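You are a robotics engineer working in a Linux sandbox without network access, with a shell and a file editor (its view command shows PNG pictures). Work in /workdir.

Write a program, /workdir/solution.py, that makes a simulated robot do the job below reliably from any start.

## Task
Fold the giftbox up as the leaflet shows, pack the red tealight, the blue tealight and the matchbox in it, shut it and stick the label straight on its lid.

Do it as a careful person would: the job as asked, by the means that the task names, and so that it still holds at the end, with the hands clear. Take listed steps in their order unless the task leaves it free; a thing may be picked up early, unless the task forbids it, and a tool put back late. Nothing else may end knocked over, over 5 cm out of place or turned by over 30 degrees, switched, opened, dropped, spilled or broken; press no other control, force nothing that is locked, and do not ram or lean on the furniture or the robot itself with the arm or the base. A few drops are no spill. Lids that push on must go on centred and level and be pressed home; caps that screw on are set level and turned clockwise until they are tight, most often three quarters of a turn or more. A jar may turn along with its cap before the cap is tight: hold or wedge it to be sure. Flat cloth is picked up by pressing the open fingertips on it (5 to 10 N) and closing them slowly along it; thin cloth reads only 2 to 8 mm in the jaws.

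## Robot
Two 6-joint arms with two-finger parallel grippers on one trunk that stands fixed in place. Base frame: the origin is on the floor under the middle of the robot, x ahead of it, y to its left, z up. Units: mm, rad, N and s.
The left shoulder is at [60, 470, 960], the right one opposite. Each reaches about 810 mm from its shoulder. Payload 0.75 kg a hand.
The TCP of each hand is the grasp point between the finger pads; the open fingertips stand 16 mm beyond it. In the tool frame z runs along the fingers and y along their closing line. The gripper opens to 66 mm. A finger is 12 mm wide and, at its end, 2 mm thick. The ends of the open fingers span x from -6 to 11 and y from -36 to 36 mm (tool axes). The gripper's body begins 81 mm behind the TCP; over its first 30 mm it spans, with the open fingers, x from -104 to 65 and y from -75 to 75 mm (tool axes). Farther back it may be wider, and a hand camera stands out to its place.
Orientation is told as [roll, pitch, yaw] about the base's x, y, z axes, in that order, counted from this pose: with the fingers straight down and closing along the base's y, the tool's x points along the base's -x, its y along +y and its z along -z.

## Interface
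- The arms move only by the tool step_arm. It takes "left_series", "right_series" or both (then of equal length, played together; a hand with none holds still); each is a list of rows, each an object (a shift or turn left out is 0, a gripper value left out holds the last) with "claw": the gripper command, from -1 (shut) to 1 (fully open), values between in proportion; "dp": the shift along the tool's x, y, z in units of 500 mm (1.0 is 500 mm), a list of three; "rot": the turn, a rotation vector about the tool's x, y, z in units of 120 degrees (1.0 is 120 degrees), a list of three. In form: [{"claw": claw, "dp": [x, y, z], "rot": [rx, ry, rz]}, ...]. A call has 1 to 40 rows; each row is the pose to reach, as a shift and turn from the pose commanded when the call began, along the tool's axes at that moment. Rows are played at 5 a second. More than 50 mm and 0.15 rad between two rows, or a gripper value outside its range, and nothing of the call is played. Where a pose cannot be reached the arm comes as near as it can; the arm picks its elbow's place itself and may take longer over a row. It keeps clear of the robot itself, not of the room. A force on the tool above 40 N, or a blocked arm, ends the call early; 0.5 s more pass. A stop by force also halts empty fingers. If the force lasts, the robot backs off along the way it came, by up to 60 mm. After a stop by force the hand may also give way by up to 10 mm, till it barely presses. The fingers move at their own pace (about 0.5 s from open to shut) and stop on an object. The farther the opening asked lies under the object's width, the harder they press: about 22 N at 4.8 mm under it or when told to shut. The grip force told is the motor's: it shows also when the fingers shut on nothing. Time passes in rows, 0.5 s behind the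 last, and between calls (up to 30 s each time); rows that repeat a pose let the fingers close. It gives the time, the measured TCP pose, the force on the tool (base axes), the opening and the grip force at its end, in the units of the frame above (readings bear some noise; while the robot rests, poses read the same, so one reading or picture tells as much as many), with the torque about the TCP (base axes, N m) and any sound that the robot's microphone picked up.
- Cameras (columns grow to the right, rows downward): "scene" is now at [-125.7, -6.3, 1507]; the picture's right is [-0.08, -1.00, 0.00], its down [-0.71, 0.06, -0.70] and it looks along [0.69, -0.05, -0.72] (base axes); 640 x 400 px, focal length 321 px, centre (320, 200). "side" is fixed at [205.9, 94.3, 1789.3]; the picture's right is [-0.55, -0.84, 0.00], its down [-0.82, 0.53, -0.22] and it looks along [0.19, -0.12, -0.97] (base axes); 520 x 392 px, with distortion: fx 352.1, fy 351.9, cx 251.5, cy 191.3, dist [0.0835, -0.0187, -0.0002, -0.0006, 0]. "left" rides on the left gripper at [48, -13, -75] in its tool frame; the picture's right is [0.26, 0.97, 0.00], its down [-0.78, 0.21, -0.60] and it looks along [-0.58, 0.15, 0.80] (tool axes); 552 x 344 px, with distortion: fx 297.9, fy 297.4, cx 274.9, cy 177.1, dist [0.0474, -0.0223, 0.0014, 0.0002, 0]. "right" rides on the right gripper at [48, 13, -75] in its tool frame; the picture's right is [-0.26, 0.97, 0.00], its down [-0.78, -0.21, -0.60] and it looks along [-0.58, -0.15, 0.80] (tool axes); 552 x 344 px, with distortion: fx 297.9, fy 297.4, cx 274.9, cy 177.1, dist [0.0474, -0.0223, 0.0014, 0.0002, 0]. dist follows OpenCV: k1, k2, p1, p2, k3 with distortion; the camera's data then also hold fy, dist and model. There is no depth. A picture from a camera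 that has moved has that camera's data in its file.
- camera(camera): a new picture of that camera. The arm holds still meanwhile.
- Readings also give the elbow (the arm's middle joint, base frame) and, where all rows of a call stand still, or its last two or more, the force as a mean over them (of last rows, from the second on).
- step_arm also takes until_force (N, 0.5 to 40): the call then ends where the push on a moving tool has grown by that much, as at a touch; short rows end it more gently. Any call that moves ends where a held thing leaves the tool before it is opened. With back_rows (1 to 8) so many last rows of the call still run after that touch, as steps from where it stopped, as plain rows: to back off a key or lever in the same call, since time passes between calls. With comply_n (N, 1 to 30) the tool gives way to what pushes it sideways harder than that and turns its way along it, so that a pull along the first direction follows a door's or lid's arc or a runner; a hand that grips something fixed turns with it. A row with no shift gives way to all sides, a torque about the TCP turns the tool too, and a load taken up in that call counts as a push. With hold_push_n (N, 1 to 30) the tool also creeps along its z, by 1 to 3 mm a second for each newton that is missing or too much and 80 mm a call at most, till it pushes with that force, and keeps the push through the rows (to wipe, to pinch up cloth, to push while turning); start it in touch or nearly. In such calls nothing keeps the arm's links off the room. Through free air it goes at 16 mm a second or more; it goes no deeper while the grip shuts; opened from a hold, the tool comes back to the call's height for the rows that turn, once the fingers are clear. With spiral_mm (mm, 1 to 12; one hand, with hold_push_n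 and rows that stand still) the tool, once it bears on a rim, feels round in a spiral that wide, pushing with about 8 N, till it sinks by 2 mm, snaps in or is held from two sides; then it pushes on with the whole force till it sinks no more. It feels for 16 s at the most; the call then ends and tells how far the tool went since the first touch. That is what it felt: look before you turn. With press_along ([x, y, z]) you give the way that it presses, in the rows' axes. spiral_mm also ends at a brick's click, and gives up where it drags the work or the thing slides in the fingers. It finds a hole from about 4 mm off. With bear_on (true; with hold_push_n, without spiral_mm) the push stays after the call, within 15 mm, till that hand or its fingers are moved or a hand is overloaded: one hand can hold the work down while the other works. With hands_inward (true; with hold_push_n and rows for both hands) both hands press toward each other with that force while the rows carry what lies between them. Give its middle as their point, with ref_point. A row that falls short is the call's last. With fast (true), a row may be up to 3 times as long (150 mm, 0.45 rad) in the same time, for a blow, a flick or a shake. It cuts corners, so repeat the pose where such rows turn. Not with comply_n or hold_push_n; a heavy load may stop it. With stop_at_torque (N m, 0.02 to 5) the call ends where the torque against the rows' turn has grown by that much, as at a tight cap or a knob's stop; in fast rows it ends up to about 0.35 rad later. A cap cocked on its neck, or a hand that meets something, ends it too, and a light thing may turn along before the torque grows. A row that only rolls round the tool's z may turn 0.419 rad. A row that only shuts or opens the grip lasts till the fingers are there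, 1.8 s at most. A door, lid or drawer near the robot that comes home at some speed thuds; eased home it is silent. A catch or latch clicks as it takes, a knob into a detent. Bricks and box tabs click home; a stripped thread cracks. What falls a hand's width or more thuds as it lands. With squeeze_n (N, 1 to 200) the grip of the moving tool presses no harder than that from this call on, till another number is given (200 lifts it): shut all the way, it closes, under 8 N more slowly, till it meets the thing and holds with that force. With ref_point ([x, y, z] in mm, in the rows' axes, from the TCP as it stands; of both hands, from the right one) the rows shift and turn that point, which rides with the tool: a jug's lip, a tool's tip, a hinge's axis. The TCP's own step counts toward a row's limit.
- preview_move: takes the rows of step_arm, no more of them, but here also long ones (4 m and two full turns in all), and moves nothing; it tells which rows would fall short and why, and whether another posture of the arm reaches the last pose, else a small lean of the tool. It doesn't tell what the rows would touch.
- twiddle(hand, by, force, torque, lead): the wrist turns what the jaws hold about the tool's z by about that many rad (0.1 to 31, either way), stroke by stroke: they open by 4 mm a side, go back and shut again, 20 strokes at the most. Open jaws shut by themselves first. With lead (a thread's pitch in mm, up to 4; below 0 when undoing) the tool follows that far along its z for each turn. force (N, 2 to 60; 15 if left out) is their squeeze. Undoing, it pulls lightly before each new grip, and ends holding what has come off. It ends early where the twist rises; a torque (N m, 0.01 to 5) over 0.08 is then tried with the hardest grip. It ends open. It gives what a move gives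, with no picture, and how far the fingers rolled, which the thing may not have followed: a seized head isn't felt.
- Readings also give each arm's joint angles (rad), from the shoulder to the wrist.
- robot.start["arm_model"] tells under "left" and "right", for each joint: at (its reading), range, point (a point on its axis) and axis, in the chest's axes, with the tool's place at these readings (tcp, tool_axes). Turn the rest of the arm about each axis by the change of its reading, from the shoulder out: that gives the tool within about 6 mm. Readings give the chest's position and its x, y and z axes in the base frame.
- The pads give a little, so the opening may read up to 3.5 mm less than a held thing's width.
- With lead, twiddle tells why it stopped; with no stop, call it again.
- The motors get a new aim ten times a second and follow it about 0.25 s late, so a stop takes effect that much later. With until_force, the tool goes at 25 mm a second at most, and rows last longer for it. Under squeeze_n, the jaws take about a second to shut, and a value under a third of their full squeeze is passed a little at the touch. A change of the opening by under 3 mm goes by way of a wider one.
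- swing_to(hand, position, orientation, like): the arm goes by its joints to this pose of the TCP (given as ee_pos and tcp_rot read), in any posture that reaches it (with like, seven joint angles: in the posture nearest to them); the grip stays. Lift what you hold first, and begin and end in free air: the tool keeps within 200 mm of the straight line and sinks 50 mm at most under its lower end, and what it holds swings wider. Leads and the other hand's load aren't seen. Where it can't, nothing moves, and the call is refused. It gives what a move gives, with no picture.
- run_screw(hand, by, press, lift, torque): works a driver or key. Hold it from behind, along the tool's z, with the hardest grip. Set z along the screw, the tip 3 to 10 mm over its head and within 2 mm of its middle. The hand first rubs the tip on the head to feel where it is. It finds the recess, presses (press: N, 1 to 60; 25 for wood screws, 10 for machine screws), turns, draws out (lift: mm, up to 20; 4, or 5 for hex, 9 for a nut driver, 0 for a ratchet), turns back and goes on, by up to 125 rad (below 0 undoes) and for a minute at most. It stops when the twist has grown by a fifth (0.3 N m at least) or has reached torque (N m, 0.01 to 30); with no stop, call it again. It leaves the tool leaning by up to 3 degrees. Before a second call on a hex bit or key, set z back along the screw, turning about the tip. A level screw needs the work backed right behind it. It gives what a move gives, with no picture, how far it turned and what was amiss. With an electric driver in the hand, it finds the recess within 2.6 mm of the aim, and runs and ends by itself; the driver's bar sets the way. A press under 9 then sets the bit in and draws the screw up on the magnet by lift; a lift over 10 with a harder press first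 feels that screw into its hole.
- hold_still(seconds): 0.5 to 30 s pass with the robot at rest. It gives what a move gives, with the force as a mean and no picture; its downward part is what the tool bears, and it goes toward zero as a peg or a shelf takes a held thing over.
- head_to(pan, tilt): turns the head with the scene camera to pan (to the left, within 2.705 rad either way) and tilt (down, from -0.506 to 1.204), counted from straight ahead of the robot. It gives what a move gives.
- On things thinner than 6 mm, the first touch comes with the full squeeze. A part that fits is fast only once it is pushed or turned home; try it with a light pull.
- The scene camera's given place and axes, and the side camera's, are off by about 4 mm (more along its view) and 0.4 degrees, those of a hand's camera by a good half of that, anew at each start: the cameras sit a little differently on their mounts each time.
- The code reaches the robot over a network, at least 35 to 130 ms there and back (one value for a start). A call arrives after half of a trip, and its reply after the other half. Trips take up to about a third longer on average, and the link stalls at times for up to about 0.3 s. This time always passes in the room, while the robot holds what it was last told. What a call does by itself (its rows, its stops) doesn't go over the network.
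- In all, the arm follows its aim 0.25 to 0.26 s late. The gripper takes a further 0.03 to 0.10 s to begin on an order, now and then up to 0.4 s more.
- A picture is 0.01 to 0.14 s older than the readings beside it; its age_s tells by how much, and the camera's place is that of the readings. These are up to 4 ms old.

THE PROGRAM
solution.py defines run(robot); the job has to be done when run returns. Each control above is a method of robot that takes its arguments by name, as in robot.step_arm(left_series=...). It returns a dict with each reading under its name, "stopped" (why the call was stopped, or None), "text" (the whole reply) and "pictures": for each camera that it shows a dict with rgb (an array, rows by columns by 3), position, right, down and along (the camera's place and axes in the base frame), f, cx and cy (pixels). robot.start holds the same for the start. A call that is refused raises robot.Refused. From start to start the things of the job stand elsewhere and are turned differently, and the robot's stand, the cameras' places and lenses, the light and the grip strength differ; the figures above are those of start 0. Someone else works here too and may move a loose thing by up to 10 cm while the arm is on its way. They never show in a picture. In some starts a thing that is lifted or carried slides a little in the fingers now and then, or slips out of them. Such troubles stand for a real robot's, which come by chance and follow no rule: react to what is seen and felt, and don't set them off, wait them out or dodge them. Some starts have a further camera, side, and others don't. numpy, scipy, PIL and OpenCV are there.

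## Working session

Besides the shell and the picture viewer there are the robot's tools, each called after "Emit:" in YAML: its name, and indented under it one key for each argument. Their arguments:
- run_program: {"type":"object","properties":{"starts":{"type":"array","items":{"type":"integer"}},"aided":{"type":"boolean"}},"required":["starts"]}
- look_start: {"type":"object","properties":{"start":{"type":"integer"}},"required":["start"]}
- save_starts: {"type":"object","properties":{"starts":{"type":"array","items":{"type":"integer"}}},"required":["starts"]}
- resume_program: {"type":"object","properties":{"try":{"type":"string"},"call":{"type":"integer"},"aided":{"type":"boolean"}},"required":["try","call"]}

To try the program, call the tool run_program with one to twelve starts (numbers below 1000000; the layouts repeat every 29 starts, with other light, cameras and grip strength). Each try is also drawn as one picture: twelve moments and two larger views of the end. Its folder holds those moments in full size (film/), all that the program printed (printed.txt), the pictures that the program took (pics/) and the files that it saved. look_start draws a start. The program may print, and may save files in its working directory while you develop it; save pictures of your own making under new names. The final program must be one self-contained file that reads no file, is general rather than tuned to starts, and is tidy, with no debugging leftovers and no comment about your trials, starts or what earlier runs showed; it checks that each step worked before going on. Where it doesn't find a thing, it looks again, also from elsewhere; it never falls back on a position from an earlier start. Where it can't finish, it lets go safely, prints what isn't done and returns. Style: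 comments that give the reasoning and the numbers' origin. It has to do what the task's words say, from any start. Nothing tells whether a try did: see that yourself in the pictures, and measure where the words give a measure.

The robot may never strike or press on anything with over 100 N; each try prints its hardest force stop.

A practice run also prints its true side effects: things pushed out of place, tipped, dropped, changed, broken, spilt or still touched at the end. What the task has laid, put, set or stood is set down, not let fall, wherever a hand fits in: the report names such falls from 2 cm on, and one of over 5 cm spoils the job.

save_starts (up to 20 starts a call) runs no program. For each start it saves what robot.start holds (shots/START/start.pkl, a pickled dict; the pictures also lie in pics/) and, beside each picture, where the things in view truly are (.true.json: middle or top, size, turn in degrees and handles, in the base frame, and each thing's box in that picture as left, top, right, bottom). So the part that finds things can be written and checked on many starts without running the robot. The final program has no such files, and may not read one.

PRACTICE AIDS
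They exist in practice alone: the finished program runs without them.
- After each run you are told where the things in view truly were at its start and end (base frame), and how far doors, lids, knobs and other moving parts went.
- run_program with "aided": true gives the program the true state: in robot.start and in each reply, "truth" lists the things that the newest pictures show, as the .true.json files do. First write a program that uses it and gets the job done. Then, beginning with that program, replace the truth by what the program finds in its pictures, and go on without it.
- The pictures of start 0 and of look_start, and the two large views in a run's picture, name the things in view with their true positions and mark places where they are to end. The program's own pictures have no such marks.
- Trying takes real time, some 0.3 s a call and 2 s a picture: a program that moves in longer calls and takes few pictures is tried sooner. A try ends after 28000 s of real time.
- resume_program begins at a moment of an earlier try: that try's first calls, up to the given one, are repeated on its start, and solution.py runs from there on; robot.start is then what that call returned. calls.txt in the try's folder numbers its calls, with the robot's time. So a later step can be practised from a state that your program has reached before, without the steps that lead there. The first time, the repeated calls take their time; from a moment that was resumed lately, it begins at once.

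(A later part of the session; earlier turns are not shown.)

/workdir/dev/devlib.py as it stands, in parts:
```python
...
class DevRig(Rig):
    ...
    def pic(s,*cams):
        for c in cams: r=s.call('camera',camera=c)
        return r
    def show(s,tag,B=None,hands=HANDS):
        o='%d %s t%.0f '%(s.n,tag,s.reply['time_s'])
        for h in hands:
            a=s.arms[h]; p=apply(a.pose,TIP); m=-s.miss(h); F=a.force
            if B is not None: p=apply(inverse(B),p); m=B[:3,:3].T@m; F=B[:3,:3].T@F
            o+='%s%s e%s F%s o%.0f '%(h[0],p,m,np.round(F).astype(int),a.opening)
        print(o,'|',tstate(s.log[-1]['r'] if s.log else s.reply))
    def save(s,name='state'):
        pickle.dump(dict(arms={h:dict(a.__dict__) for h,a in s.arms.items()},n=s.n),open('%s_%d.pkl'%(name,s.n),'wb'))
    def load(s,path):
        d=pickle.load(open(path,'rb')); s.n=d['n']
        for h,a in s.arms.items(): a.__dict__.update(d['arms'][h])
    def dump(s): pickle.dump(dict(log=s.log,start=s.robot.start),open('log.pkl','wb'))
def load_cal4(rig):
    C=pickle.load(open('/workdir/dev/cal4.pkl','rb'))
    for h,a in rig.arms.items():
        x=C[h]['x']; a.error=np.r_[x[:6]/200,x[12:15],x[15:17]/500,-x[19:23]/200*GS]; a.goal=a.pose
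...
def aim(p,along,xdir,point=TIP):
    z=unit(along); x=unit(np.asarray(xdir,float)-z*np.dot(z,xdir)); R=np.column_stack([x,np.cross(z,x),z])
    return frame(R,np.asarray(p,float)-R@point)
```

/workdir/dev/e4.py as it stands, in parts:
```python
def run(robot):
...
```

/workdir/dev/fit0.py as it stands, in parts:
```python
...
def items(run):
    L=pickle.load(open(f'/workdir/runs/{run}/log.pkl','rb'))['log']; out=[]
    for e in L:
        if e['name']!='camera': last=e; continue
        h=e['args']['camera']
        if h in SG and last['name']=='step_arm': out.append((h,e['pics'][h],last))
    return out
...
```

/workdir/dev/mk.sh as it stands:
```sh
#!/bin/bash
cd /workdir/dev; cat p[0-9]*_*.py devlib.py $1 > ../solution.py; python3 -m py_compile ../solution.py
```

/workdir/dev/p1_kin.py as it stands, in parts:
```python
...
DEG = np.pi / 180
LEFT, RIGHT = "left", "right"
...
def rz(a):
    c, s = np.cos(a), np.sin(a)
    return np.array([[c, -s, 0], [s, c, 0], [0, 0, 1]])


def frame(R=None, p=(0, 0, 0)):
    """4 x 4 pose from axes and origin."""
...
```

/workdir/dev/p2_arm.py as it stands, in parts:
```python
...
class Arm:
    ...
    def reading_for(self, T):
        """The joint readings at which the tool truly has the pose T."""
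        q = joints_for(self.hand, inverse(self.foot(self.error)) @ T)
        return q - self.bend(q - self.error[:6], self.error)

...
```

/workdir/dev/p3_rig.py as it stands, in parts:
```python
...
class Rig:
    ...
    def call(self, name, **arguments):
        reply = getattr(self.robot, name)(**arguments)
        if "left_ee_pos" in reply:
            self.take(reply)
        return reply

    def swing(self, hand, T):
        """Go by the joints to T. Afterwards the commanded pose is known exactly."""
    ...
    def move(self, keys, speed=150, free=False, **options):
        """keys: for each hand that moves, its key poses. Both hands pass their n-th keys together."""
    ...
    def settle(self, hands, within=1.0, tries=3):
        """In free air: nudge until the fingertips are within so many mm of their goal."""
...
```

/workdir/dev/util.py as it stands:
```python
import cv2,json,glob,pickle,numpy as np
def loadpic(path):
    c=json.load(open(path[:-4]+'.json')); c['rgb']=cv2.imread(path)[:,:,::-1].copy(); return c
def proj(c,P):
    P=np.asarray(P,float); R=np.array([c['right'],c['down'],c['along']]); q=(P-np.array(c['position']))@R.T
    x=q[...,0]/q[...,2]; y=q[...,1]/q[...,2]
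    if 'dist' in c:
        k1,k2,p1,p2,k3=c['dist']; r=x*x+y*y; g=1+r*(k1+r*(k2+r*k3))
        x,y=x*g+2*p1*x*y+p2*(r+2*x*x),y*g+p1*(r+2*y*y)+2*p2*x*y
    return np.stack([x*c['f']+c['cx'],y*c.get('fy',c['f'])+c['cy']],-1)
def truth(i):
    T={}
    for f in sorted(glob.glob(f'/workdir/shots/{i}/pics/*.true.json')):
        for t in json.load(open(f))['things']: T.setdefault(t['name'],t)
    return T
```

Emit:
run_program:
  starts: [4]
  aided: true

```text
start 4: the program ran to its end; ended at 33 s after 26 calls; force stops 0; side effects: giftbox is still touched; picture: runs/009_start4/film.png
truly, at the start (base frame, mm): giftbox middle [339.0, -50.0, 749.0], turned -90.0 degrees; red tealight middle [524.0, 319.0, 759.0], turned 113.0 degrees; giftbox inside top [343.0, -50.0, 750.0], turned -90.0 degrees; blue tealight middle [434.0, 207.0, 759.0], turned -144.0 degrees; matchbox middle [553.0, 144.0, 756.0], turned -83.0 degrees; label middle [393.0, -355.0, 823.0], turned -90.0 degrees; giftbox right outer wall middle [339.0, -189.0, 749.0], turned to 0.0 degrees (shut 90.0, open 0.0); giftbox right front ear middle [271.0, -183.0, 749.0], turned to -0.0 degrees (shut 90.0, open 0.0); giftbox right wall top middle [339.0, -215.0, 749.0], turned to -0.0 degrees (shut 90.0, open 0.0); giftbox right back ear middle [407.0, -183.0, 749.0], turned to 0.0 degrees (shut 90.0, open 0.0); giftbox right inner wall middle [339.0, -240.0, 749.0], turned to -0.0 degrees (shut 90.0, open 0.0); giftbox front wall middle [270.0, -50.0, 749.0], turned to 0.0 degrees (shut 90.0, open 0.0); giftbox left inner wall middle [339.0, 140.0, 749.0], turned to -0.0 degrees (shut 90.0, open 0.0); giftbox left wall top middle [339.0, 115.0, 749.0], turned to -0.0 degrees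 (shut 90.0, open 0.0); giftbox left outer wall middle [339.0, 89.0, 749.0], turned to 0.0 degrees (shut 90.0, open 0.0); giftbox left front ear middle [271.0, 83.0, 749.0], turned to -0.0 degrees (shut 90.0, open 0.0)
truly, at the end (base frame, mm): giftbox middle [343.0, -68.0, 749.0], turned -92.0 degrees; red tealight middle [524.0, 319.0, 759.0], turned 113.0 degrees; giftbox inside top [347.0, -68.0, 750.0], turned -92.0 degrees; blue tealight middle [434.0, 207.0, 759.0], turned -144.0 degrees; matchbox middle [553.0, 144.0, 756.0], turned -83.0 degrees; label middle [393.0, -355.0, 823.0], turned -90.0 degrees; giftbox back wall middle [412.0, -70.0, 749.0], turned to 0.0 degrees (shut 90.0, open 0.0); green project board middle [404.0, -50.0, 744.0], turned -90.0 degrees; giftbox front wall middle [274.0, -66.0, 749.0], turned to 0.2 degrees (shut 90.0, open 0.0); giftbox right outer wall middle [339.0, -208.0, 749.0], turned to 0.0 degrees (shut 90.0, open 0.0); giftbox left inner wall middle [348.0, 122.0, 749.0], turned to -0.8 degrees (shut 90.0, open 0.0); giftbox left wall top middle [347.0, 97.0, 749.0], turned to 0.3 degrees (shut 90.0, open 0.0); giftbox right back ear middle [407.0, -203.0, 749.0], turned to 0.2 degrees (shut 90.0, open 0.0); giftbox lid middle [481.0, -72.0, 749.0], turned to -0.1 degrees (shut 90.0, open 0.0); giftbox right front ear middle [271.0, -199.0, 749.0], turned to 0.1 degrees (shut 90.0, open 0.0); giftbox left outer wall middle [347.0, 71.0, 749.0], turned to 0.3 degrees (shut 90.0, open 0.0)
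truly, parts that move: giftbox right outer wall turns from 90 (shut) to 0 (open) degrees: 0 at the start, 0 to 0.2 on the way, 0 at the end; giftbox right front ear turns from 90 (shut) to 0 (open) degrees: -0 at the start, -0 to 0.1 on the way, 0.1 at the end; giftbox right wall top turns from 90 (shut) to 0 (open) degrees: -0 at the start, -0 to -0 on the way, -0 at the end; giftbox right back ear turns from 90 (shut) to 0 (open) degrees: 0 at the start, 0 to 0.2 on the way, 0.2 at the end; giftbox right inner wall turns from 90 (shut) to 0 (open) degrees: -0 at the start, -0 to -0 on the way, -0 at the end; giftbox front wall turns from 90 (shut) to 0 (open) degrees: 0 at the start, 0 to 0.2 on the way, 0.2 at the end; giftbox left inner wall turns from 90 (shut) to 0 (open) degrees: -0 at the start, -0.8 to 10.9 on the way, -0.8 at the end; giftbox left wall top turns from 90 (shut) to 0 (open) degrees: -0 at the start, -0 to 6.1 on the way, 0.3 at the end
F[0 0 1] o0  | box [339 -50 749] -90 t0
6 settled t8 l[-228.7   -0.1   12. ] e[-0.7 -0.1  0. ] F[ 1  3 -3] o0 r[28.8  0.5 16. ] e[-1.2  0.5  1. ] F[ 4 -3  1] o0  | box [339 -50 749] -90 t0
7 down t9 l[-226.8    2.2    2. ] e[1.2 2.2 3. ] F[-4 -4  9] o0 r[29.6 -0.9  3.6] e[-0.4 -0.9  3.6] F[ 3 -1  7] o0  | box [339 -50 749] -90 t0
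8 slide t10 l[-222.     5.7    2. ] e[-2.   5.7  3. ] F[-6 -3 10] o0 r[29.6 -0.8  3.5] e[-0.4 -0.8  3.5] F[ 3 -1  9] o0  | box [339 -50 749] -90 t0
9 slide t11 l[-217.     7.5    2.1] e[-3.   7.5  3.1] F[-7 -3 10] o0 r[29.6 -0.8  3.5] e[-0.4 -0.8  3.5] F[ 3 -1 10] o0  | box [339 -50 749] -90 t0
10 slide t12 l[-216.3    7.3    1.8] e[-6.3  7.3  2.8] F[-11  -4  12] o0 r[29.6 -0.8  3.5] e[-0.4 -0.8  3.5] F[ 3 -2 10] o0  | box [339 -50 749] -90 t0
11 slide t13 l[-215.9    7.8    1.6] e[-10.9   7.8   2.6] F[-17  -9  18] o0 r[29.8 -0.6  3.4] e[-0.2 -0.6  3.4] F[ 4 -1  9] o0  | box [339 -50 749] -90 t0
13 arc 10 t14 l[-212.5   10.2    1.9] e[-20.1  10.2  -6.4] F[-16  -2   0] o0 r[30.1 -0.4  3.5] e[ 0.1 -0.4  3.5] F[ 5 -1 10] o0  | box [340 -53 749] -90 t0
14 arc 30 t15 l[-198.2   15.7   16.3] e[-24.9  15.7  -5.7] F[-17  -3   0] o0 r[31.1  0.9  3.5] e[1.1 0.9 3.5] F[ 5 -1 10] o0  | box [342 -65 749] -91 t0, Lin 11, Lwall top 6
15 arc 50 t17 l[-150.1    0.6   33.7] e[-0.1  0.6  0.5] F[ 1 -1 -1] o0 r[31.   1.1  3.4] e[1.  1.1 3.4] F[ 4 -1 10] o0  | box [343 -68 749] -92 t0, Lin -1
17 arc 70 t18 l[-130.4   -0.4   39.9] e[-0.1 -0.4 -0.6] F[-4 -3  1] o0 r[31.   1.1  3.4] e[1.  1.1 3.4] F[ 4 -1 10] o0  | box [343 -68 749] -92 t0, Lin -1
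18 arc 90 t19 l[-116.6    0.4   42.5] e[-0.6  0.4 -0.5] F[-4 -2  1] o0 r[30.9  1.1  3.4] e[0.9 1.1 3.4] F[ 4 -1 10] o0  | box [343 -68 749] -92 t0, Lin -1
19 arc 110 t21 l[-102.3   -0.9   40.1] e[-0.7 -0.9 -0.4] F[-4 -3  1] o0 r[30.9  1.1  3.4] e[0.9 1.1 3.4] F[ 3 -2  9] o0  | box [343 -68 749] -92 t0, Lin -1
21 arc 130 t22 l[-90.9  -0.   32.7] e[-1.9 -0.  -0.5] F[-5 -3  1] o0 r[30.8  1.1  3.4] e[0.8 1.1 3.4] F[ 4 -1  9] o0  | box [343 -68 749] -92 t0, Lin -1
22 arc 150 t24 l[-84.8   3.6  28. ] e[-5.1  3.6  6. ] F[-20  -9  12] o0 r[31.3  1.7  3.5] e[1.3 1.7 3.5] F[ 6 -2  8] o0  | box [343 -68 749] -92 t0, Lin -1
25 off t27 l[-200.9   -1.8  108.4] e[-0.9 -1.8 -1.6] F[ 4  3 -1] o0 r[31.1  1.6  3.6] e[1.1 1.6 3.6] F[ 4 -1  9] o0  | box [343 -68 749] -92 t0, Lin -1
26 wait t33 l[-201.9   -1.8  108.8] e[-1.9 -1.8 -1.2] F[ 4  3 -2] o0 r[31.   1.6  3.6] e[1.  1.6 3.6] F[ 4 -1 10] o0  | box [343 -68 749] -92 t0, Lin -1
```

```bash
cd /workdir/dev; python3 - <<'E'
from util import *
import pickle
for run in('005_start4','009_start4'):
    L=pickle.load(open(f'/workdir/runs/{run}/log.pkl','rb'))['log']; seen=set()
    for e in L:
        for t in e['r'].get('truth',[]):
            if t['name'] not in seen and 'giftbox' not in t['name'] and run[2]=='5': seen.add(t['name']); print({k:v for k,v in t.items() if k!='box'})
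# platform front edge: intersect planes through image lines from several cameras
def ray(c,uv):
    K=np.array([[c['f'],0,c['cx']],[0,c.get('fy',c['f']),c['cy']],[0,0,1]])
    x=cv2.undistortPoints(np.asarray(uv,float).reshape(-1,1,2),K,np.array(c.get('dist',np.zeros(5)),float)).reshape(-1,2)
    return np.c_[x,np.ones(len(x))]@np.array([c['right'],c['down'],c['along']])
for i in range(29):
  for cam in('scene','side'):
    c=loadpic(f'/workdir/shots/{i}/pics/000_{cam}.png'); out=[]
    if cam=='scene' and i>3: continue
    for y in(-60,0,60,120):
        xs=np.arange(60,330,.5); uv=proj(c,np.c_[xs,xs*0+y,xs*0+830]).astype(np.float32); v=cv2.remap(c['rgb'].mean(2).astype(np.float32),uv[None,:,0],uv[None,:,1],1)[0]
        k=np.argmax(v>np.median(v[:60])+18); out.append(xs[k])
    print(i,cam,c['position'],np.median(out),'slope',round((np.median(out)-c['position'][0])/(c['position'][2]-830),3))
E
```

```text
{'name': 'red tealight', 'centre': [524.0, 319.0, 759.0], 'size': [55.0, 55.0, 22.0], 'yaw': 113.0, 'tilt': 0, 'foot_top_z': [748.0, 770.0]}
{'name': 'blue tealight', 'centre': [434.0, 207.0, 759.0], 'size': [55.0, 55.0, 22.0], 'yaw': -144.0, 'tilt': 0, 'foot_top_z': [748.0, 770.0]}
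{'name': 'matchbox', 'centre': [553.0, 144.0, 756.0], 'size': [53.0, 36.0, 16.0], 'yaw': -83.0, 'tilt': 0, 'foot_top_z': [748.0, 764.0]}
{'name': 'label', 'centre': [393.0, -355.0, 823.0], 'size': [75.0, 62.0, 0.0], 'yaw': -90.0, 'tilt': 0, 'foot_top_z': [823.0, 824.0]}
{'name': 'label feeder', 'centre': [445.0, -355.0, 785.0], 'size': [120.0, 118.0, 75.0], 'yaw': -90.0, 'tilt': 0, 'foot_top_z': [748.0, 823.0]}
{'name': 'green project board', 'centre': [404.0, -50.0, 744.0], 'size': [780.0, 350.0, 8.0], 'yaw': -90.0, 'tilt': 0, 'foot_top_z': [740.0, 748.0]}
{'name': 'leaflet', 'centre': [755.0, 31.0, 873.0], 'size': [420.0, 193.0, 265.0], 'yaw': -100.0, 'tilt': 0, 'foot_top_z': [740.0, 1005.0]}
0 scene [-125.7, -6.3, 1507.0] 202.0 slope 0.484
0 side [205.9, 94.3, 1789.3] 181.25 slope -0.026
1 scene [-143.6, -6.6, 1485.1] 181.5 slope 0.496
1 side [49.7, 3.4, 1750.9] 187.25 slope 0.149
2 scene [-139.1, 1.6, 1489.1] 192.5 slope 0.503
2 side [114.5, -147.0, 1765.0] 180.25 slope 0.07
3 scene [-136.6, -12.7, 1493.1] 181.5 slope 0.48
3 side [441.8, 7.8, 1790.8] 218.75 slope -0.232
4 side [68.1, 3.2, 2097.7] 196.0 slope 0.101
5 side [351.4, -250.3, 1764.4] 188.25 slope -0.175
6 side [-81.1, -257.0, 2052.9] 178.75 slope 0.212
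7 side [617.6, -38.9, 1740.7] 185.75 slope -0.474
8 side [93.5, -212.5, 1773.9] 178.0 slope 0.09
9 side [160.5, 17.0, 1789.8] 187.25 slope 0.028
10 side [192.7, 5.2, 1786.8] 201.0 slope 0.009
11 side [143.7, -135.8, 1834.3] 187.75 slope 0.044
12 side [138.6, -29.9, 1762.1] 198.5 slope 0.064
13 side [248.5, -62.7, 1842.7] 194.5 slope -0.053
14 side [388.6, 84.2, 1801.6] 225.25 slope -0.168
15 side [168.6, -33.0, 1800.3] 190.5 slope 0.023
16 side [-74.3, 58.0, 2081.1] 184.0 slope 0.206
17 side [203.7, -312.1, 1731.4] 177.0 slope -0.03
18 side [179.9, -104.9, 1738.9] 194.75 slope 0.016
19 side [103.5, -46.4, 1760.3] 185.0 slope 0.088
20 side [82.6, 260.8, 2104.8] 182.5 slope 0.078
21 side [224.2, 219.3, 1771.9] 190.0 slope -0.036
22 side [42.2, 205.9, 2084.8] 211.25 slope 0.135
23 side [69.9, 127.9, 2092.6] 189.5 slope 0.095
24 side [269.2, 9.1, 1781.9] 245.5 slope -0.025
25 side [152.4, -68.3, 1777.1] 185.25 slope 0.035
26 side [69.0, -84.0, 2140.5] 172.0 slope 0.079
27 side [113.7, 72.8, 2171.4] 195.25 slope 0.061
28 side [164.7, -55.8, 1781.2] 197.75 slope 0.035
```

```bash
cd /workdir/dev; cat > e5.py <<'E'
def run(robot):
    g=DevRig(robot); load_cal4(g); B=frame(rz(-90*DEG),(339,-50,748))
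    g.swing(RIGHT,B@aim((200,0,200),(0,0,-1),(0,-1,0)))
    # left hand, tool x = -X  -> tool y = z cross x = +Y ; inner finger is +y
    IN=np.array([4.5,33,16.])
    def P(y,z,roll,x=-60): return B@aim((x,y,z),(0,-np.sin(roll*DEG),-np.cos(roll*DEG)),(-1,0,0),IN)
    print(g.arms[LEFT].reading_for(P(-36,0,0)),g.arms[LEFT].reading_for(P(-36,0,50)))
    g.swing(LEFT,P(-36,80,0))
    g.move({LEFT:[P(-36,14,-1.5)]},free=True); g.settle([LEFT]); g.show('above',B,[LEFT])
    g.move({LEFT:[P(-36,0,-1.5)]},speed=30); g.show('down',B,[LEFT]); g.pic('left'); g.save()
    def Q(y,z,roll,op,x=-60): return B@aim((x,y,z),(0,-np.sin(roll*DEG),-np.cos(roll*DEG)),(-1,0,0),np.array([4.5,op/2,16]))
    g.move({LEFT:[(Q(-36,0,-1.5,o),o/33-1) for o in(62,58,56)]},speed=20,squeeze_n=3); g.show('pinch',B,[LEFT]); print(g.reply['left_grasp_force'])
    g.move({LEFT:[(Q(-36,0,-1.5,56),45/33-1)]*3},speed=20); g.show('pinch',B,[LEFT]); print(g.reply['left_grasp_force']); g.pic('left')
    for th in(15,30,45,60,75):
        e=np.array([10+47*np.cos(th*DEG),47*np.sin(th*DEG)]); op=np.linalg.norm(e); ph=np.arctan2(e[1],e[0])/DEG
        g.move({LEFT:[(Q(-36,0,min(ph,55),op),40/33-1)]},speed=60); g.show('lift %d'%th,B,[LEFT]); print(g.reply['left_grasp_force'])
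        if th in(30,75): g.pic('left')
    g.save()
    g.move({LEFT:[(g.arms[LEFT].goal,1)]*3}); g.show('open',B,[LEFT]); g.pic('left')
    g.call('hold_still',seconds=5); g.show('wait',B,[LEFT])
    g.dump()
E
./mk.sh e5.py
```

```text
(no output)
```

Emit:
run_program:
  starts: [4]
  aided: true

```text
start 4: the program ran to its end; ended at 24 s after 20 calls; force stops 0; side effects: giftbox is still touched; giftbox front is still touched; picture: runs/010_start4/film.png
truly, at the start (base frame, mm): giftbox middle [339.0, -50.0, 749.0], turned -90.0 degrees; red tealight middle [524.0, 319.0, 759.0], turned 113.0 degrees; giftbox inside top [343.0, -50.0, 750.0], turned -90.0 degrees; blue tealight middle [434.0, 207.0, 759.0], turned -144.0 degrees; matchbox middle [553.0, 144.0, 756.0], turned -83.0 degrees; label middle [393.0, -355.0, 823.0], turned -90.0 degrees; giftbox right outer wall middle [339.0, -189.0, 749.0], turned to 0.0 degrees (shut 90.0, open 0.0); giftbox right front ear middle [271.0, -183.0, 749.0], turned to -0.0 degrees (shut 90.0, open 0.0); giftbox right wall top middle [339.0, -215.0, 749.0], turned to -0.0 degrees (shut 90.0, open 0.0); giftbox right back ear middle [407.0, -183.0, 749.0], turned to 0.0 degrees (shut 90.0, open 0.0); giftbox right inner wall middle [339.0, -240.0, 749.0], turned to -0.0 degrees (shut 90.0, open 0.0); giftbox front wall middle [270.0, -50.0, 749.0], turned to 0.0 degrees (shut 90.0, open 0.0); giftbox left inner wall middle [339.0, 140.0, 749.0], turned to -0.0 degrees (shut 90.0, open 0.0); giftbox left wall top middle [339.0, 115.0, 749.0], turned to -0.0 degrees (shut 90.0, open 0.0); giftbox left outer wall middle [339.0, 89.0, 749.0], turned to 0.0 degrees (shut 90.0, open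 0.0); giftbox left front ear middle [271.0, 83.0, 749.0], turned to -0.0 degrees (shut 90.0, open 0.0)
truly, at the end (base frame, mm): giftbox middle [343.0, -50.0, 749.0], turned -90.0 degrees; red tealight middle [524.0, 319.0, 759.0], turned 113.0 degrees; giftbox inside top [347.0, -50.0, 750.0], turned -90.0 degrees; blue tealight middle [434.0, 207.0, 759.0], turned -144.0 degrees; matchbox middle [553.0, 144.0, 756.0], turned -83.0 degrees; label middle [393.0, -355.0, 823.0], turned -90.0 degrees; giftbox front wall middle [274.0, -50.0, 749.0], turned to 0.4 degrees (shut 90.0, open 0.0); giftbox left front ear middle [276.0, 83.0, 749.0], turned to 0.1 degrees (shut 90.0, open 0.0); giftbox left outer wall middle [344.0, 89.0, 749.0], turned to 0.2 degrees (shut 90.0, open 0.0); giftbox left wall top middle [344.0, 115.0, 749.0], turned to 0.0 degrees (shut 90.0, open 0.0); green project board middle [404.0, -50.0, 744.0], turned -90.0 degrees; giftbox left inner wall middle [345.0, 140.0, 749.0], turned to -0.0 degrees (shut 90.0, open 0.0); giftbox back wall middle [413.0, -51.0, 749.0], turned to -0.0 degrees (shut 90.0, open 0.0); giftbox left back ear middle [412.0, 82.0, 749.0], turned to 0.0 degrees (shut 90.0, open 0.0); giftbox right front ear middle [274.0, -182.0, 749.0], turned to 0.0 degrees (shut 90.0, open 0.0); giftbox lid middle [481.0, -51.0, 749.0], turned to 0.0 degrees (shut 90.0, open 0.0)
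truly, parts that move: giftbox right outer wall turns from 90 (shut) to 0 (open) degrees: 0 at the start, 0 to 0.1 on the way, 0.1 at the end; giftbox right front ear turns from 90 (shut) to 0 (open) degrees: -0 at the start, -0 to -0 on the way, 0 at the end; giftbox right wall top turns from 90 (shut) to 0 (open) degrees: -0 at the start, -0 to -0 on the way, -0 at the end; giftbox right back ear turns from 90 (shut) to 0 (open) degrees: 0 at the start, 0 to 0 on the way, 0 at the end; giftbox right inner wall turns from 90 (shut) to 0 (open) degrees: -0 at the start, -0 to -0 on the way, -0 at the end; giftbox front wall turns from 90 (shut) to 0 (open) degrees: 0 at the start, 0 to 0.4 on the way, 0.4 at the end; giftbox left inner wall turns from 90 (shut) to 0 (open) degrees: -0 at the start, -0 to -0 on the way, -0 at the end; giftbox left wall top turns from 90 (shut) to 0 (open) degrees: -0 at the start, -0 to -0 on the way, 0 at the end
[ 1.2  0.8  1.3 -0.1  1.1 -0.5] [ 0.9  1.4  0.2  0.6  2.1 -0.6]
5 above t6 l[-59.4 -68.2  12.9] e[ 0.6  0.7 -0.3] F[-1 -1 -1] o66  | box [339 -50 749] -90 t0
6 down t8 l[-55.7 -68.1   1.8] e[4.3 0.9 2.7] F[0 0 5] o66  | box [339 -50 749] -90 t0
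8 pinch t9 l[-56.7 -65.8   1.5] e[ 3.3 -1.8  2.2] F[-5 -3  3] o56  | box [339 -50 749] -90 t0
0.0
9 pinch t10 l[-56.9 -66.2   1.6] e[ 3.1 -2.2  2.4] F[2 0 9] o48  | box [341 -50 749] -90 t0
8.2
11 lift 15 t12 l[-57.5 -63.8   6.8] e[ 2.5 -0.1  0.7] F[-5 -3  1] o41  | box [342 -50 749] -90 t0
0.0
12 lift 30 t14 l[-58.  -60.1  12.4] e[2.  1.3 0.6] F[-6 -4  1] o41  | box [342 -50 749] -90 t0
0.1
14 lift 45 t15 l[-57.8 -56.7  17.8] e[2.2 0.9 1.2] F[-7 -7  2] o41  | box [342 -50 749] -90 t0
0.0
   TEXT 15 left hand out of reach, approached as far as the arm can: row 2 (row 2: joint 2 at its end (1 is at the shoulder); short by 3.0 mm and 0.087 rad)
15 lift 60 t16 l[-58.7 -57.7  18.2] e[ 1.3 -5.  -2.2] F[-4 -4  2] o41  | box [342 -50 749] -90 t0
0.0
16 lift 75 t17 l[-65.9 -61.5  19.2] e[ -5.9 -11.   -1.5] F[2 1 0] o41  | box [342 -50 749] -90 t0
0.0
18 open t18 l[-65.7 -65.7  25. ] e[ -5.7 -15.3   4.3] F[-3 -4  6] o65  | box [343 -50 749] -90 t0
20 wait t24 l[-65.6 -65.6  25. ] e[ -5.6 -15.2   4.3] F[-3 -3  7] o65  | box [343 -50 749] -90 t0
```

```bash
cd /workdir; ls dev runs
```

```text
dev:
base0.py
cal4.pkl
cal4.py
devlib.py
e1.py
e2.py
e3.py
e4.py
e5.py
f0.pkl
fit0.py
fit1.py
hull.py
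idn.py
mk.sh
p1_kin.py
p2_arm.py
p3_rig.py
rect.py
t.py
util.py

runs:
003_start4
005_start4
006_start4
007_start4
007_start5
007_start6
008_start4
009_start4
010_start4
```

```bash
cd /workdir/dev; cat p1_kin.py p2_arm.py p3_rig.py devlib.py mk.sh
```

```text
import cv2
import numpy as np
from scipy import ndimage
from scipy.spatial.transform import Rotation

DEG = np.pi / 180
LEFT, RIGHT = "left", "right"
HANDS = (LEFT, RIGHT)


# ---------------------------------------------------------------- rigid motions

def turn(v):
    """Rotation matrix of a rotation vector."""
    return cv2.Rodrigues(np.asarray(v, float))[0]


def turn_of(R):
    """Rotation vector of a rotation matrix."""
    return Rotation.from_matrix(R).as_rotvec()


def rx(a):
    c, s = np.cos(a), np.sin(a)
    return np.array([[1, 0, 0], [0, c, -s], [0, s, c]])


def ry(a):
    c, s = np.cos(a), np.sin(a)
    return np.array([[c, 0, s], [0, 1, 0], [-s, 0, c]])


def rz(a):
    c, s = np.cos(a), np.sin(a)
    return np.array([[c, -s, 0], [s, c, 0], [0, 0, 1]])


def frame(R=None, p=(0, 0, 0)):
    """4 x 4 pose from axes and origin."""
    T = np.eye(4)
    if R is not None:
        T[:3, :3] = R
    T[:3, 3] = p
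    return T


def inverse(T):
    return frame(T[:3, :3].T, -T[:3, :3].T @ T[:3, 3])


def apply(T, points):
    return np.asarray(points, float) @ T[:3, :3].T + T[:3, 3]


def shifted(T, d):
    return frame(T[:3, :3], T[:3, 3] + d)


def unit(v):
    v = np.asarray(v, float)
    return v / np.linalg.norm(v)


# ---------------------------------------------------------------- the arms' geometry
# Link lengths and joint directions are those of robot.start["arm_model"].

DOWN = np.diag([-1.0, 1.0, -1.0])        # tool axes at roll = pitch = yaw = 0
FLANGE = np.array([[0, 0, 1.0], [0, 1, 0], [-1, 0, 0]])
MIRROR = {LEFT: -1, RIGHT: 1}            # the left arm counts joints 1, 4 and 6 the other way
UPPER_ARM = np.array([60.0, 0, 300])
FOREARM, WRIST_TO_TCP = 300.0, 199.7
JOINT_MIN = np.array([-3.05, -1.81, 0.04, -3.05, -1.83, -3.05])
JOINT_MAX = np.array([3.05, 1.22, 3.10, 3.05, 2.19, 3.05])


def shoulder(hand):
    return np.array([60.0, -470.0 * MIRROR[hand], 960.0])


def links(hand, q):
    """Elbow, wrist, the six joint axes and the tool's axes at the joint angles q."""
    s = MIRROR[hand]
    R = rz(s * q[0]) @ ry(q[1])
    elbow = shoulder(hand) + R @ UPPER_ARM
    R = R @ ry(q[2] - np.pi / 2)
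    wrist = elbow + FOREARM * R[:, 0]
    axes = [np.array([0, 0, s]), R[:, 1], R[:, 1], s * R[:, 0]]
    R = R @ rx(s * q[3]) @ ry(q[4])
    axes += [R[:, 1], s * R[:, 0]]
    return elbow, wrist, np.array(axes), R @ rx(s * q[5]) @ FLANGE


def forward(hand, q):
    _, wrist, _, R = links(hand, q)
    return frame(R, wrist + WRIST_TO_TCP * R[:, 2])


def joints_for(hand, T):
    """Joint angles (elbow up, wrist bent down) for a tool pose; stretched out if it is too far."""
    s = MIRROR[hand]
    w = T[:3, 3] - WRIST_TO_TCP * T[:3, 2] - shoulder(hand)
    heading, r = np.arctan2(w[1], w[0]), np.hypot(w[0], w[1])
    d, upper = np.hypot(r, w[2]), np.linalg.norm(UPPER_ARM)
    rise = np.arctan2(w[2], r) + np.arccos(min(1, (upper ** 2 + d ** 2 - FOREARM ** 2) / (2 * upper * d)))
    q2 = np.pi / 2 - rise - np.arctan2(UPPER_ARM[0], UPPER_ARM[2])
    slope = np.arctan2(w[2] - upper * np.sin(rise), r - upper * np.cos(rise))
    M = (rz(heading) @ ry(-slope)).T @ T[:3, :3] @ FLANGE.T
    return np.array([s * heading, q2, np.pi / 2 - slope - q2, s * np.arctan2(M[1, 0], -M[2, 0]),
                     np.arccos(np.clip(M[0, 0], -1, 1)), s * np.arctan2(M[0, 1], M[0, 2])])


def gravity_torque(hand, q):
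    """Torque (N m) of the arm's own weight at each joint, from rough link masses (kg)."""
    elbow, wrist, axes, R = links(hand, q)
    base = shoulder(hand)
    masses = np.array([0.8, 0.32, 0.41, 0.12, 0.6])
    centres = np.array([base + 0.7 * (elbow - base), elbow + 0.35 * (wrist - elbow),
                        elbow + 0.87 * (wrist - elbow), wrist + 45 * R[:, 2],
                        wrist + 105 * R[:, 2] - 12 * R[:, 0]])
    torque = np.zeros(6)
    for j, pivot in ((1, base), (2, elbow), (3, wrist), (4, wrist), (5, wrist)):
        lever = masses[j - 1:] @ (centres[j - 1:] - pivot)
        torque[j] = 9.81e-3 * (lever[0] * axes[j, 1] - lever[1] * axes[j, 0])
    return torque


# ---------------------------------------------------------------- true poses and motion

TIP = np.array([4.5, 0.0, 16.0])         # middle of the shut fingertips' end, in tool axes


class Arm:
    """One arm: where it truly is, and what to command so that it truly gets somewhere.

    `error` says how the real arm differs from its readings: six joint zeros (rad), the shift
    (mm) and tilt (rad) of its foot, and how far joints 2 to 5 yield to gravity (rad per N m).
    The motors lag their command by a sag under gravity and by a band of friction against the
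    way they last moved; both are added to the command, and trimmed from what is read.
    """

    SAG = np.array([0, 0.15, 0.14, 0.6, 0.2, 0]) * DEG          # per N m
    BAND = np.array([0.29, 0.72, 0.52, 0.21, 0.16, 0.36]) * DEG
    REVERSAL = 0.08 * DEG                # travel over which the friction is taken to turn round

    def __init__(self, hand):
        self.hand = hand
        self.error = np.zeros(15)
        self.band = self.BAND.copy()
        self.trim = np.zeros(6)
        self.drag = np.zeros(6)          # -1 to 1: which way each joint was last driven
        self.q = self.read = self.command = self.goal = None
        self.opening, self.claw = 66.0, 1.0
        self.force = np.zeros(3)

    def take(self, reply):
        axes = Rotation.from_euler("xyz", reply[self.hand + "_tcp_rot"]).as_matrix() @ DOWN
        self.read = frame(axes, reply[self.hand + "_ee_pos"])
        self.q = joints_for(self.hand, self.read)
        self.opening = reply[self.hand + "_opening"]
        self.force = np.array(reply.get(self.hand + "_mean force", reply[self.hand + "_contact_force"]))

    def foot(self, error):
        R, base = turn([error[9], error[10], 0]), shoulder(self.hand)
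        return frame(R, base - R @ base + error[6:9])

    def bend(self, q, error):
        return error[:6] + np.r_[0, error[11:15], 0] * gravity_torque(self.hand, q)

    def pose_at(self, q, error=None):
        error = self.error if error is None else error
        return self.foot(error) @ forward(self.hand, q + self.bend(q, error))

    @property
    def pose(self):
        return self.pose_at(self.q)

    def reading_for(self, T):
        """The joint readings at which the tool truly has the pose T."""
        q = joints_for(self.hand, inverse(self.foot(self.error)) @ T)
        return q - self.bend(q - self.error[:6], self.error)

    def command_for(self, q):
        return forward(self.hand, q - self.SAG * gravity_torque(self.hand, q) + self.trim + self.band * self.drag)

    def rows(self, poses):
        """Rows of step_arm that take the tool through the true poses, and the commands in them."""
        back, rows, commands, before = inverse(self.command), [], [], self.q
        for T, claw in poses:
            q = self.reading_for(T)
            self.drag = np.clip(self.drag + (q - before) / self.REVERSAL, -1, 1)
            before = q
            commands.append(self.command_for(q))
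            step = back @ commands[-1]
            rows.append({"dp": (step[:3, 3] / 500).tolist(), "claw": float(claw),
                         "rot": (turn_of(step[:3, :3]) / (120 * DEG)).tolist()})
        return rows, commands

    def learn(self, moved):
        """After a move through free air, put part of what is left over into trim and band."""
        miss = np.clip(self.reading_for(self.goal) - self.q, -0.6 * DEG, 0.6 * DEG)
        sure = (np.abs(moved) > 0.3 * DEG) & (np.abs(self.drag) > 0.99) & (moved * self.drag > 0)
        self.trim += 0.3 * miss * sure
        self.band = np.clip(self.band + 0.1 * miss * self.drag * sure, 0.5 * self.BAND, 1.5 * self.BAND)


def between(A, B, speed, point):
    """Poses from A (left out) to B, one a row, that carry the tool's `point` along a line."""
    a, b = apply(A, point), apply(B, point)
    w = turn_of(A[:3, :3].T @ B[:3, :3])
    # A row lasts 0.2 s; a turn counts like the way of a point 200 mm from the tip (the wrist).
    n = max(1, int(np.ceil(max(np.linalg.norm(b - a), 200 * np.linalg.norm(w)) / min(0.2 * speed, 36) - 1e-6)),
            int(np.ceil(np.linalg.norm(w) / 0.12)))
    axes = [A[:3, :3] @ turn(w * k / n) for k in range(1, n + 1)]
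    return [frame(R, a + (b - a) * (k + 1) / n - R @ point) for k, R in enumerate(axes)]


class Rig:
    """The robot, moved by true tool poses."""

    def __init__(self, robot):
        self.robot = robot
        self.arms = {hand: Arm(hand) for hand in HANDS}
        self.heard = ""
        self.take(robot.start)
        for arm in self.arms.values():
            arm.command, arm.goal = arm.read, arm.pose

    def take(self, reply):
        self.reply = reply
        self.heard += reply["text"]
        for arm in self.arms.values():
            arm.take(reply)

    def call(self, name, **arguments):
        reply = getattr(self.robot, name)(**arguments)
        if "left_ee_pos" in reply:
            self.take(reply)
        return reply

    def swing(self, hand, T):
        """Go by the joints to T. Afterwards the commanded pose is known exactly."""
        arm = self.arms[hand]
        q = arm.reading_for(T)
        arm.drag = np.sign(q - arm.q)
        command = arm.command_for(q)
        self.call("swing_to", hand=hand, position=command[:3, 3].tolist(), like=np.insert(q, 2, 0).tolist(),
                  orientation=Rotation.from_matrix(command[:3, :3] @ DOWN).as_euler("xyz").tolist())
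        arm.command, arm.goal = command, T

    def play(self, paths, free=False, **options):
        """Play lists of (pose, claw) for one hand or both. Returns why it stopped early, or None."""
        length = max(len(path) for path in paths.values())
        paths = {hand: path + [path[-1]] * (length - len(path)) for hand, path in paths.items()}
        size = int(np.ceil(length / np.ceil(length / 40)))
        for first in range(0, length, size):
            series, commands, before = {}, {}, {}
            for hand, path in paths.items():
                series[hand + "_series"], commands[hand] = self.arms[hand].rows(path[first:first + size])
                before[hand] = self.arms[hand].q
            stopped = self.call("step_arm", **series, **options)["stopped"]
            for hand, path in paths.items():
                arm = self.arms[hand]
                arm.goal, arm.claw = path[first:first + size][-1]
                arm.command = commands[hand][-1]
                if stopped:
                    arm.command, arm.goal, arm.drag = arm.read, arm.pose, np.zeros(6)
                elif free:
                    arm.learn(arm.q - before[hand])
            if stopped:
                return stopped
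        return None

    def path(self, hand, keys, speed, point=TIP):
        """Rows through key poses; a key may be (pose, claw), and the grip changes evenly on the way."""
        arm, rows = self.arms[hand], []
        T, claw = arm.goal, arm.claw
        for key in keys:
            B, to = key if isinstance(key, tuple) else (key, claw)
            poses = between(T, B, speed, point)
            rows += [(P, claw + (to - claw) * (k + 1) / len(poses)) for k, P in enumerate(poses)]
            T, claw = B, to
        return rows

    def move(self, keys, speed=150, free=False, **options):
        """keys: for each hand that moves, its key poses. Both hands pass their n-th keys together."""
        paths = {hand: [] for hand in keys}
        state = {hand: (self.arms[hand].goal, self.arms[hand].claw) for hand in keys}
        for n in range(max(len(k) for k in keys.values())):
            legs = {}
            for hand, its in keys.items():
                key = its[min(n, len(its) - 1)]
                legs[hand] = key if isinstance(key, tuple) else (key, state[hand][1])
            count = max(len(between(state[hand][0], legs[hand][0], speed, TIP)) for hand in keys)
            for hand, (B, to) in legs.items():
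                A, claw = state[hand]
                a, b, w = apply(A, TIP), apply(B, TIP), turn_of(A[:3, :3].T @ B[:3, :3])
                for t in np.arange(1, count + 1) / count:
                    R = A[:3, :3] @ turn(w * t)
                    paths[hand].append((frame(R, a + (b - a) * t - R @ TIP), claw + (to - claw) * t))
            state = legs
        return self.play(paths, free, **options)

    def miss(self, hand):
        arm = self.arms[hand]
        return apply(arm.goal, TIP) - apply(arm.pose, TIP)

    def settle(self, hands, within=1.0, tries=3):
        """In free air: nudge until the fingertips are within so many mm of their goal."""
        for _ in range(tries):
            late = [hand for hand in hands if np.linalg.norm(self.miss(hand)) > within]
            if not late:
                return
            for hand in late:
                arm = self.arms[hand]
                gap = arm.reading_for(arm.goal) - arm.q
                # A joint that stuck although it was driven that way needs a little more.
                arm.trim += 0.6 * np.clip(gap, -0.5 * DEG, 0.5 * DEG) * (gap * arm.drag > 0)
                arm.drag = np.zeros(6)
            self.play({hand: [(self.arms[hand].goal, self.arms[hand].claw)] * 2 for hand in late})


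import pickle, time
np.set_printoptions(linewidth=200,suppress=True,precision=1)
SHORT={'giftbox ':'','right ':'R','left ':'L',' wall':'','outer':'out','inner':'in','front':'f','back':'b',' ear':'ear','lid wing':'wing',' flap':''}
def short(n):
    for a,b in SHORT.items(): n=n.replace(a,b)
    return n
def tstate(r):
    o=[]
    for t in r.get('truth',[]):
        if t['name']=='giftbox': o.append('box %s %.0f t%s'%(np.array(t['centre']).astype(int),t['yaw'],t['tilt']))
        elif 'now' in t and abs(t['now'])>0.6: o.append('%s %.0f'%(short(t['name']),t['now']))
    return ', '.join(o)
class DevRig(Rig):
    def __init__(s,robot): s.log=[]; s.n=0; super().__init__(robot)
    def call(s,name,**k):
        r=super().call(name,**k); s.n+=1
        s.log.append(dict(name=name,args=k,n=s.n,r={a:b for a,b in r.items() if a!='pictures'},pics=r.get('pictures'),pose={h:a.pose for h,a in s.arms.items()}))
        if r['stopped']: print('   STOP',s.n,r['stopped'][:110])
        for l in r['text'].split('\n'):
            if l.split(':')[0].replace('left_','').replace('right_','') not in('time_s','ee_pos','tcp_rot','contact_force','torque','opening','grasp_force','joint angles','elbow','chest position','chest axes','head pan, tilt','mean force','taken','stops so far') and 'joints allow' not in l and not l.startswith('stopped'): print('   TEXT',s.n,l[:160])
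        return r
    def pic(s,*cams):
        for c in cams: r=s.call('camera',camera=c)
        return r
    def show(s,tag,B=None,hands=HANDS):
        o='%d %s t%.0f '%(s.n,tag,s.reply['time_s'])
        for h in hands:
            a=s.arms[h]; p=apply(a.pose,TIP); m=-s.miss(h); F=a.force
            if B is not None: p=apply(inverse(B),p); m=B[:3,:3].T@m; F=B[:3,:3].T@F
            o+='%s%s e%s F%s o%.0f '%(h[0],p,m,np.round(F).astype(int),a.opening)
        print(o,'|',tstate(s.log[-1]['r'] if s.log else s.reply))
    def save(s,name='state'):
        pickle.dump(dict(arms={h:dict(a.__dict__) for h,a in s.arms.items()},n=s.n),open('%s_%d.pkl'%(name,s.n),'wb'))
    def load(s,path):
        d=pickle.load(open(path,'rb')); s.n=d['n']
        for h,a in s.arms.items(): a.__dict__.update(d['arms'][h])
    def dump(s): pickle.dump(dict(log=s.log,start=s.robot.start),open('log.pkl','wb'))
def load_cal4(rig):
    C=pickle.load(open('/workdir/dev/cal4.pkl','rb'))
    for h,a in rig.arms.items():
        x=C[h]['x']; a.error=np.r_[x[:6]/200,x[12:15],x[15:17]/500,-x[19:23]/200*GS]; a.goal=a.pose
GS=-1
def aim(p,along,xdir,point=TIP):
    z=unit(along); x=unit(np.asarray(xdir,float)-z*np.dot(z,xdir)); R=np.column_stack([x,np.cross(z,x),z])
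    return frame(R,np.asarray(p,float)-R@point)
#!/bin/bash
cd /workdir/dev; cat p[0-9]*_*.py devlib.py $1 > ../solution.py; python3 -m py_compile ../solution.py
```

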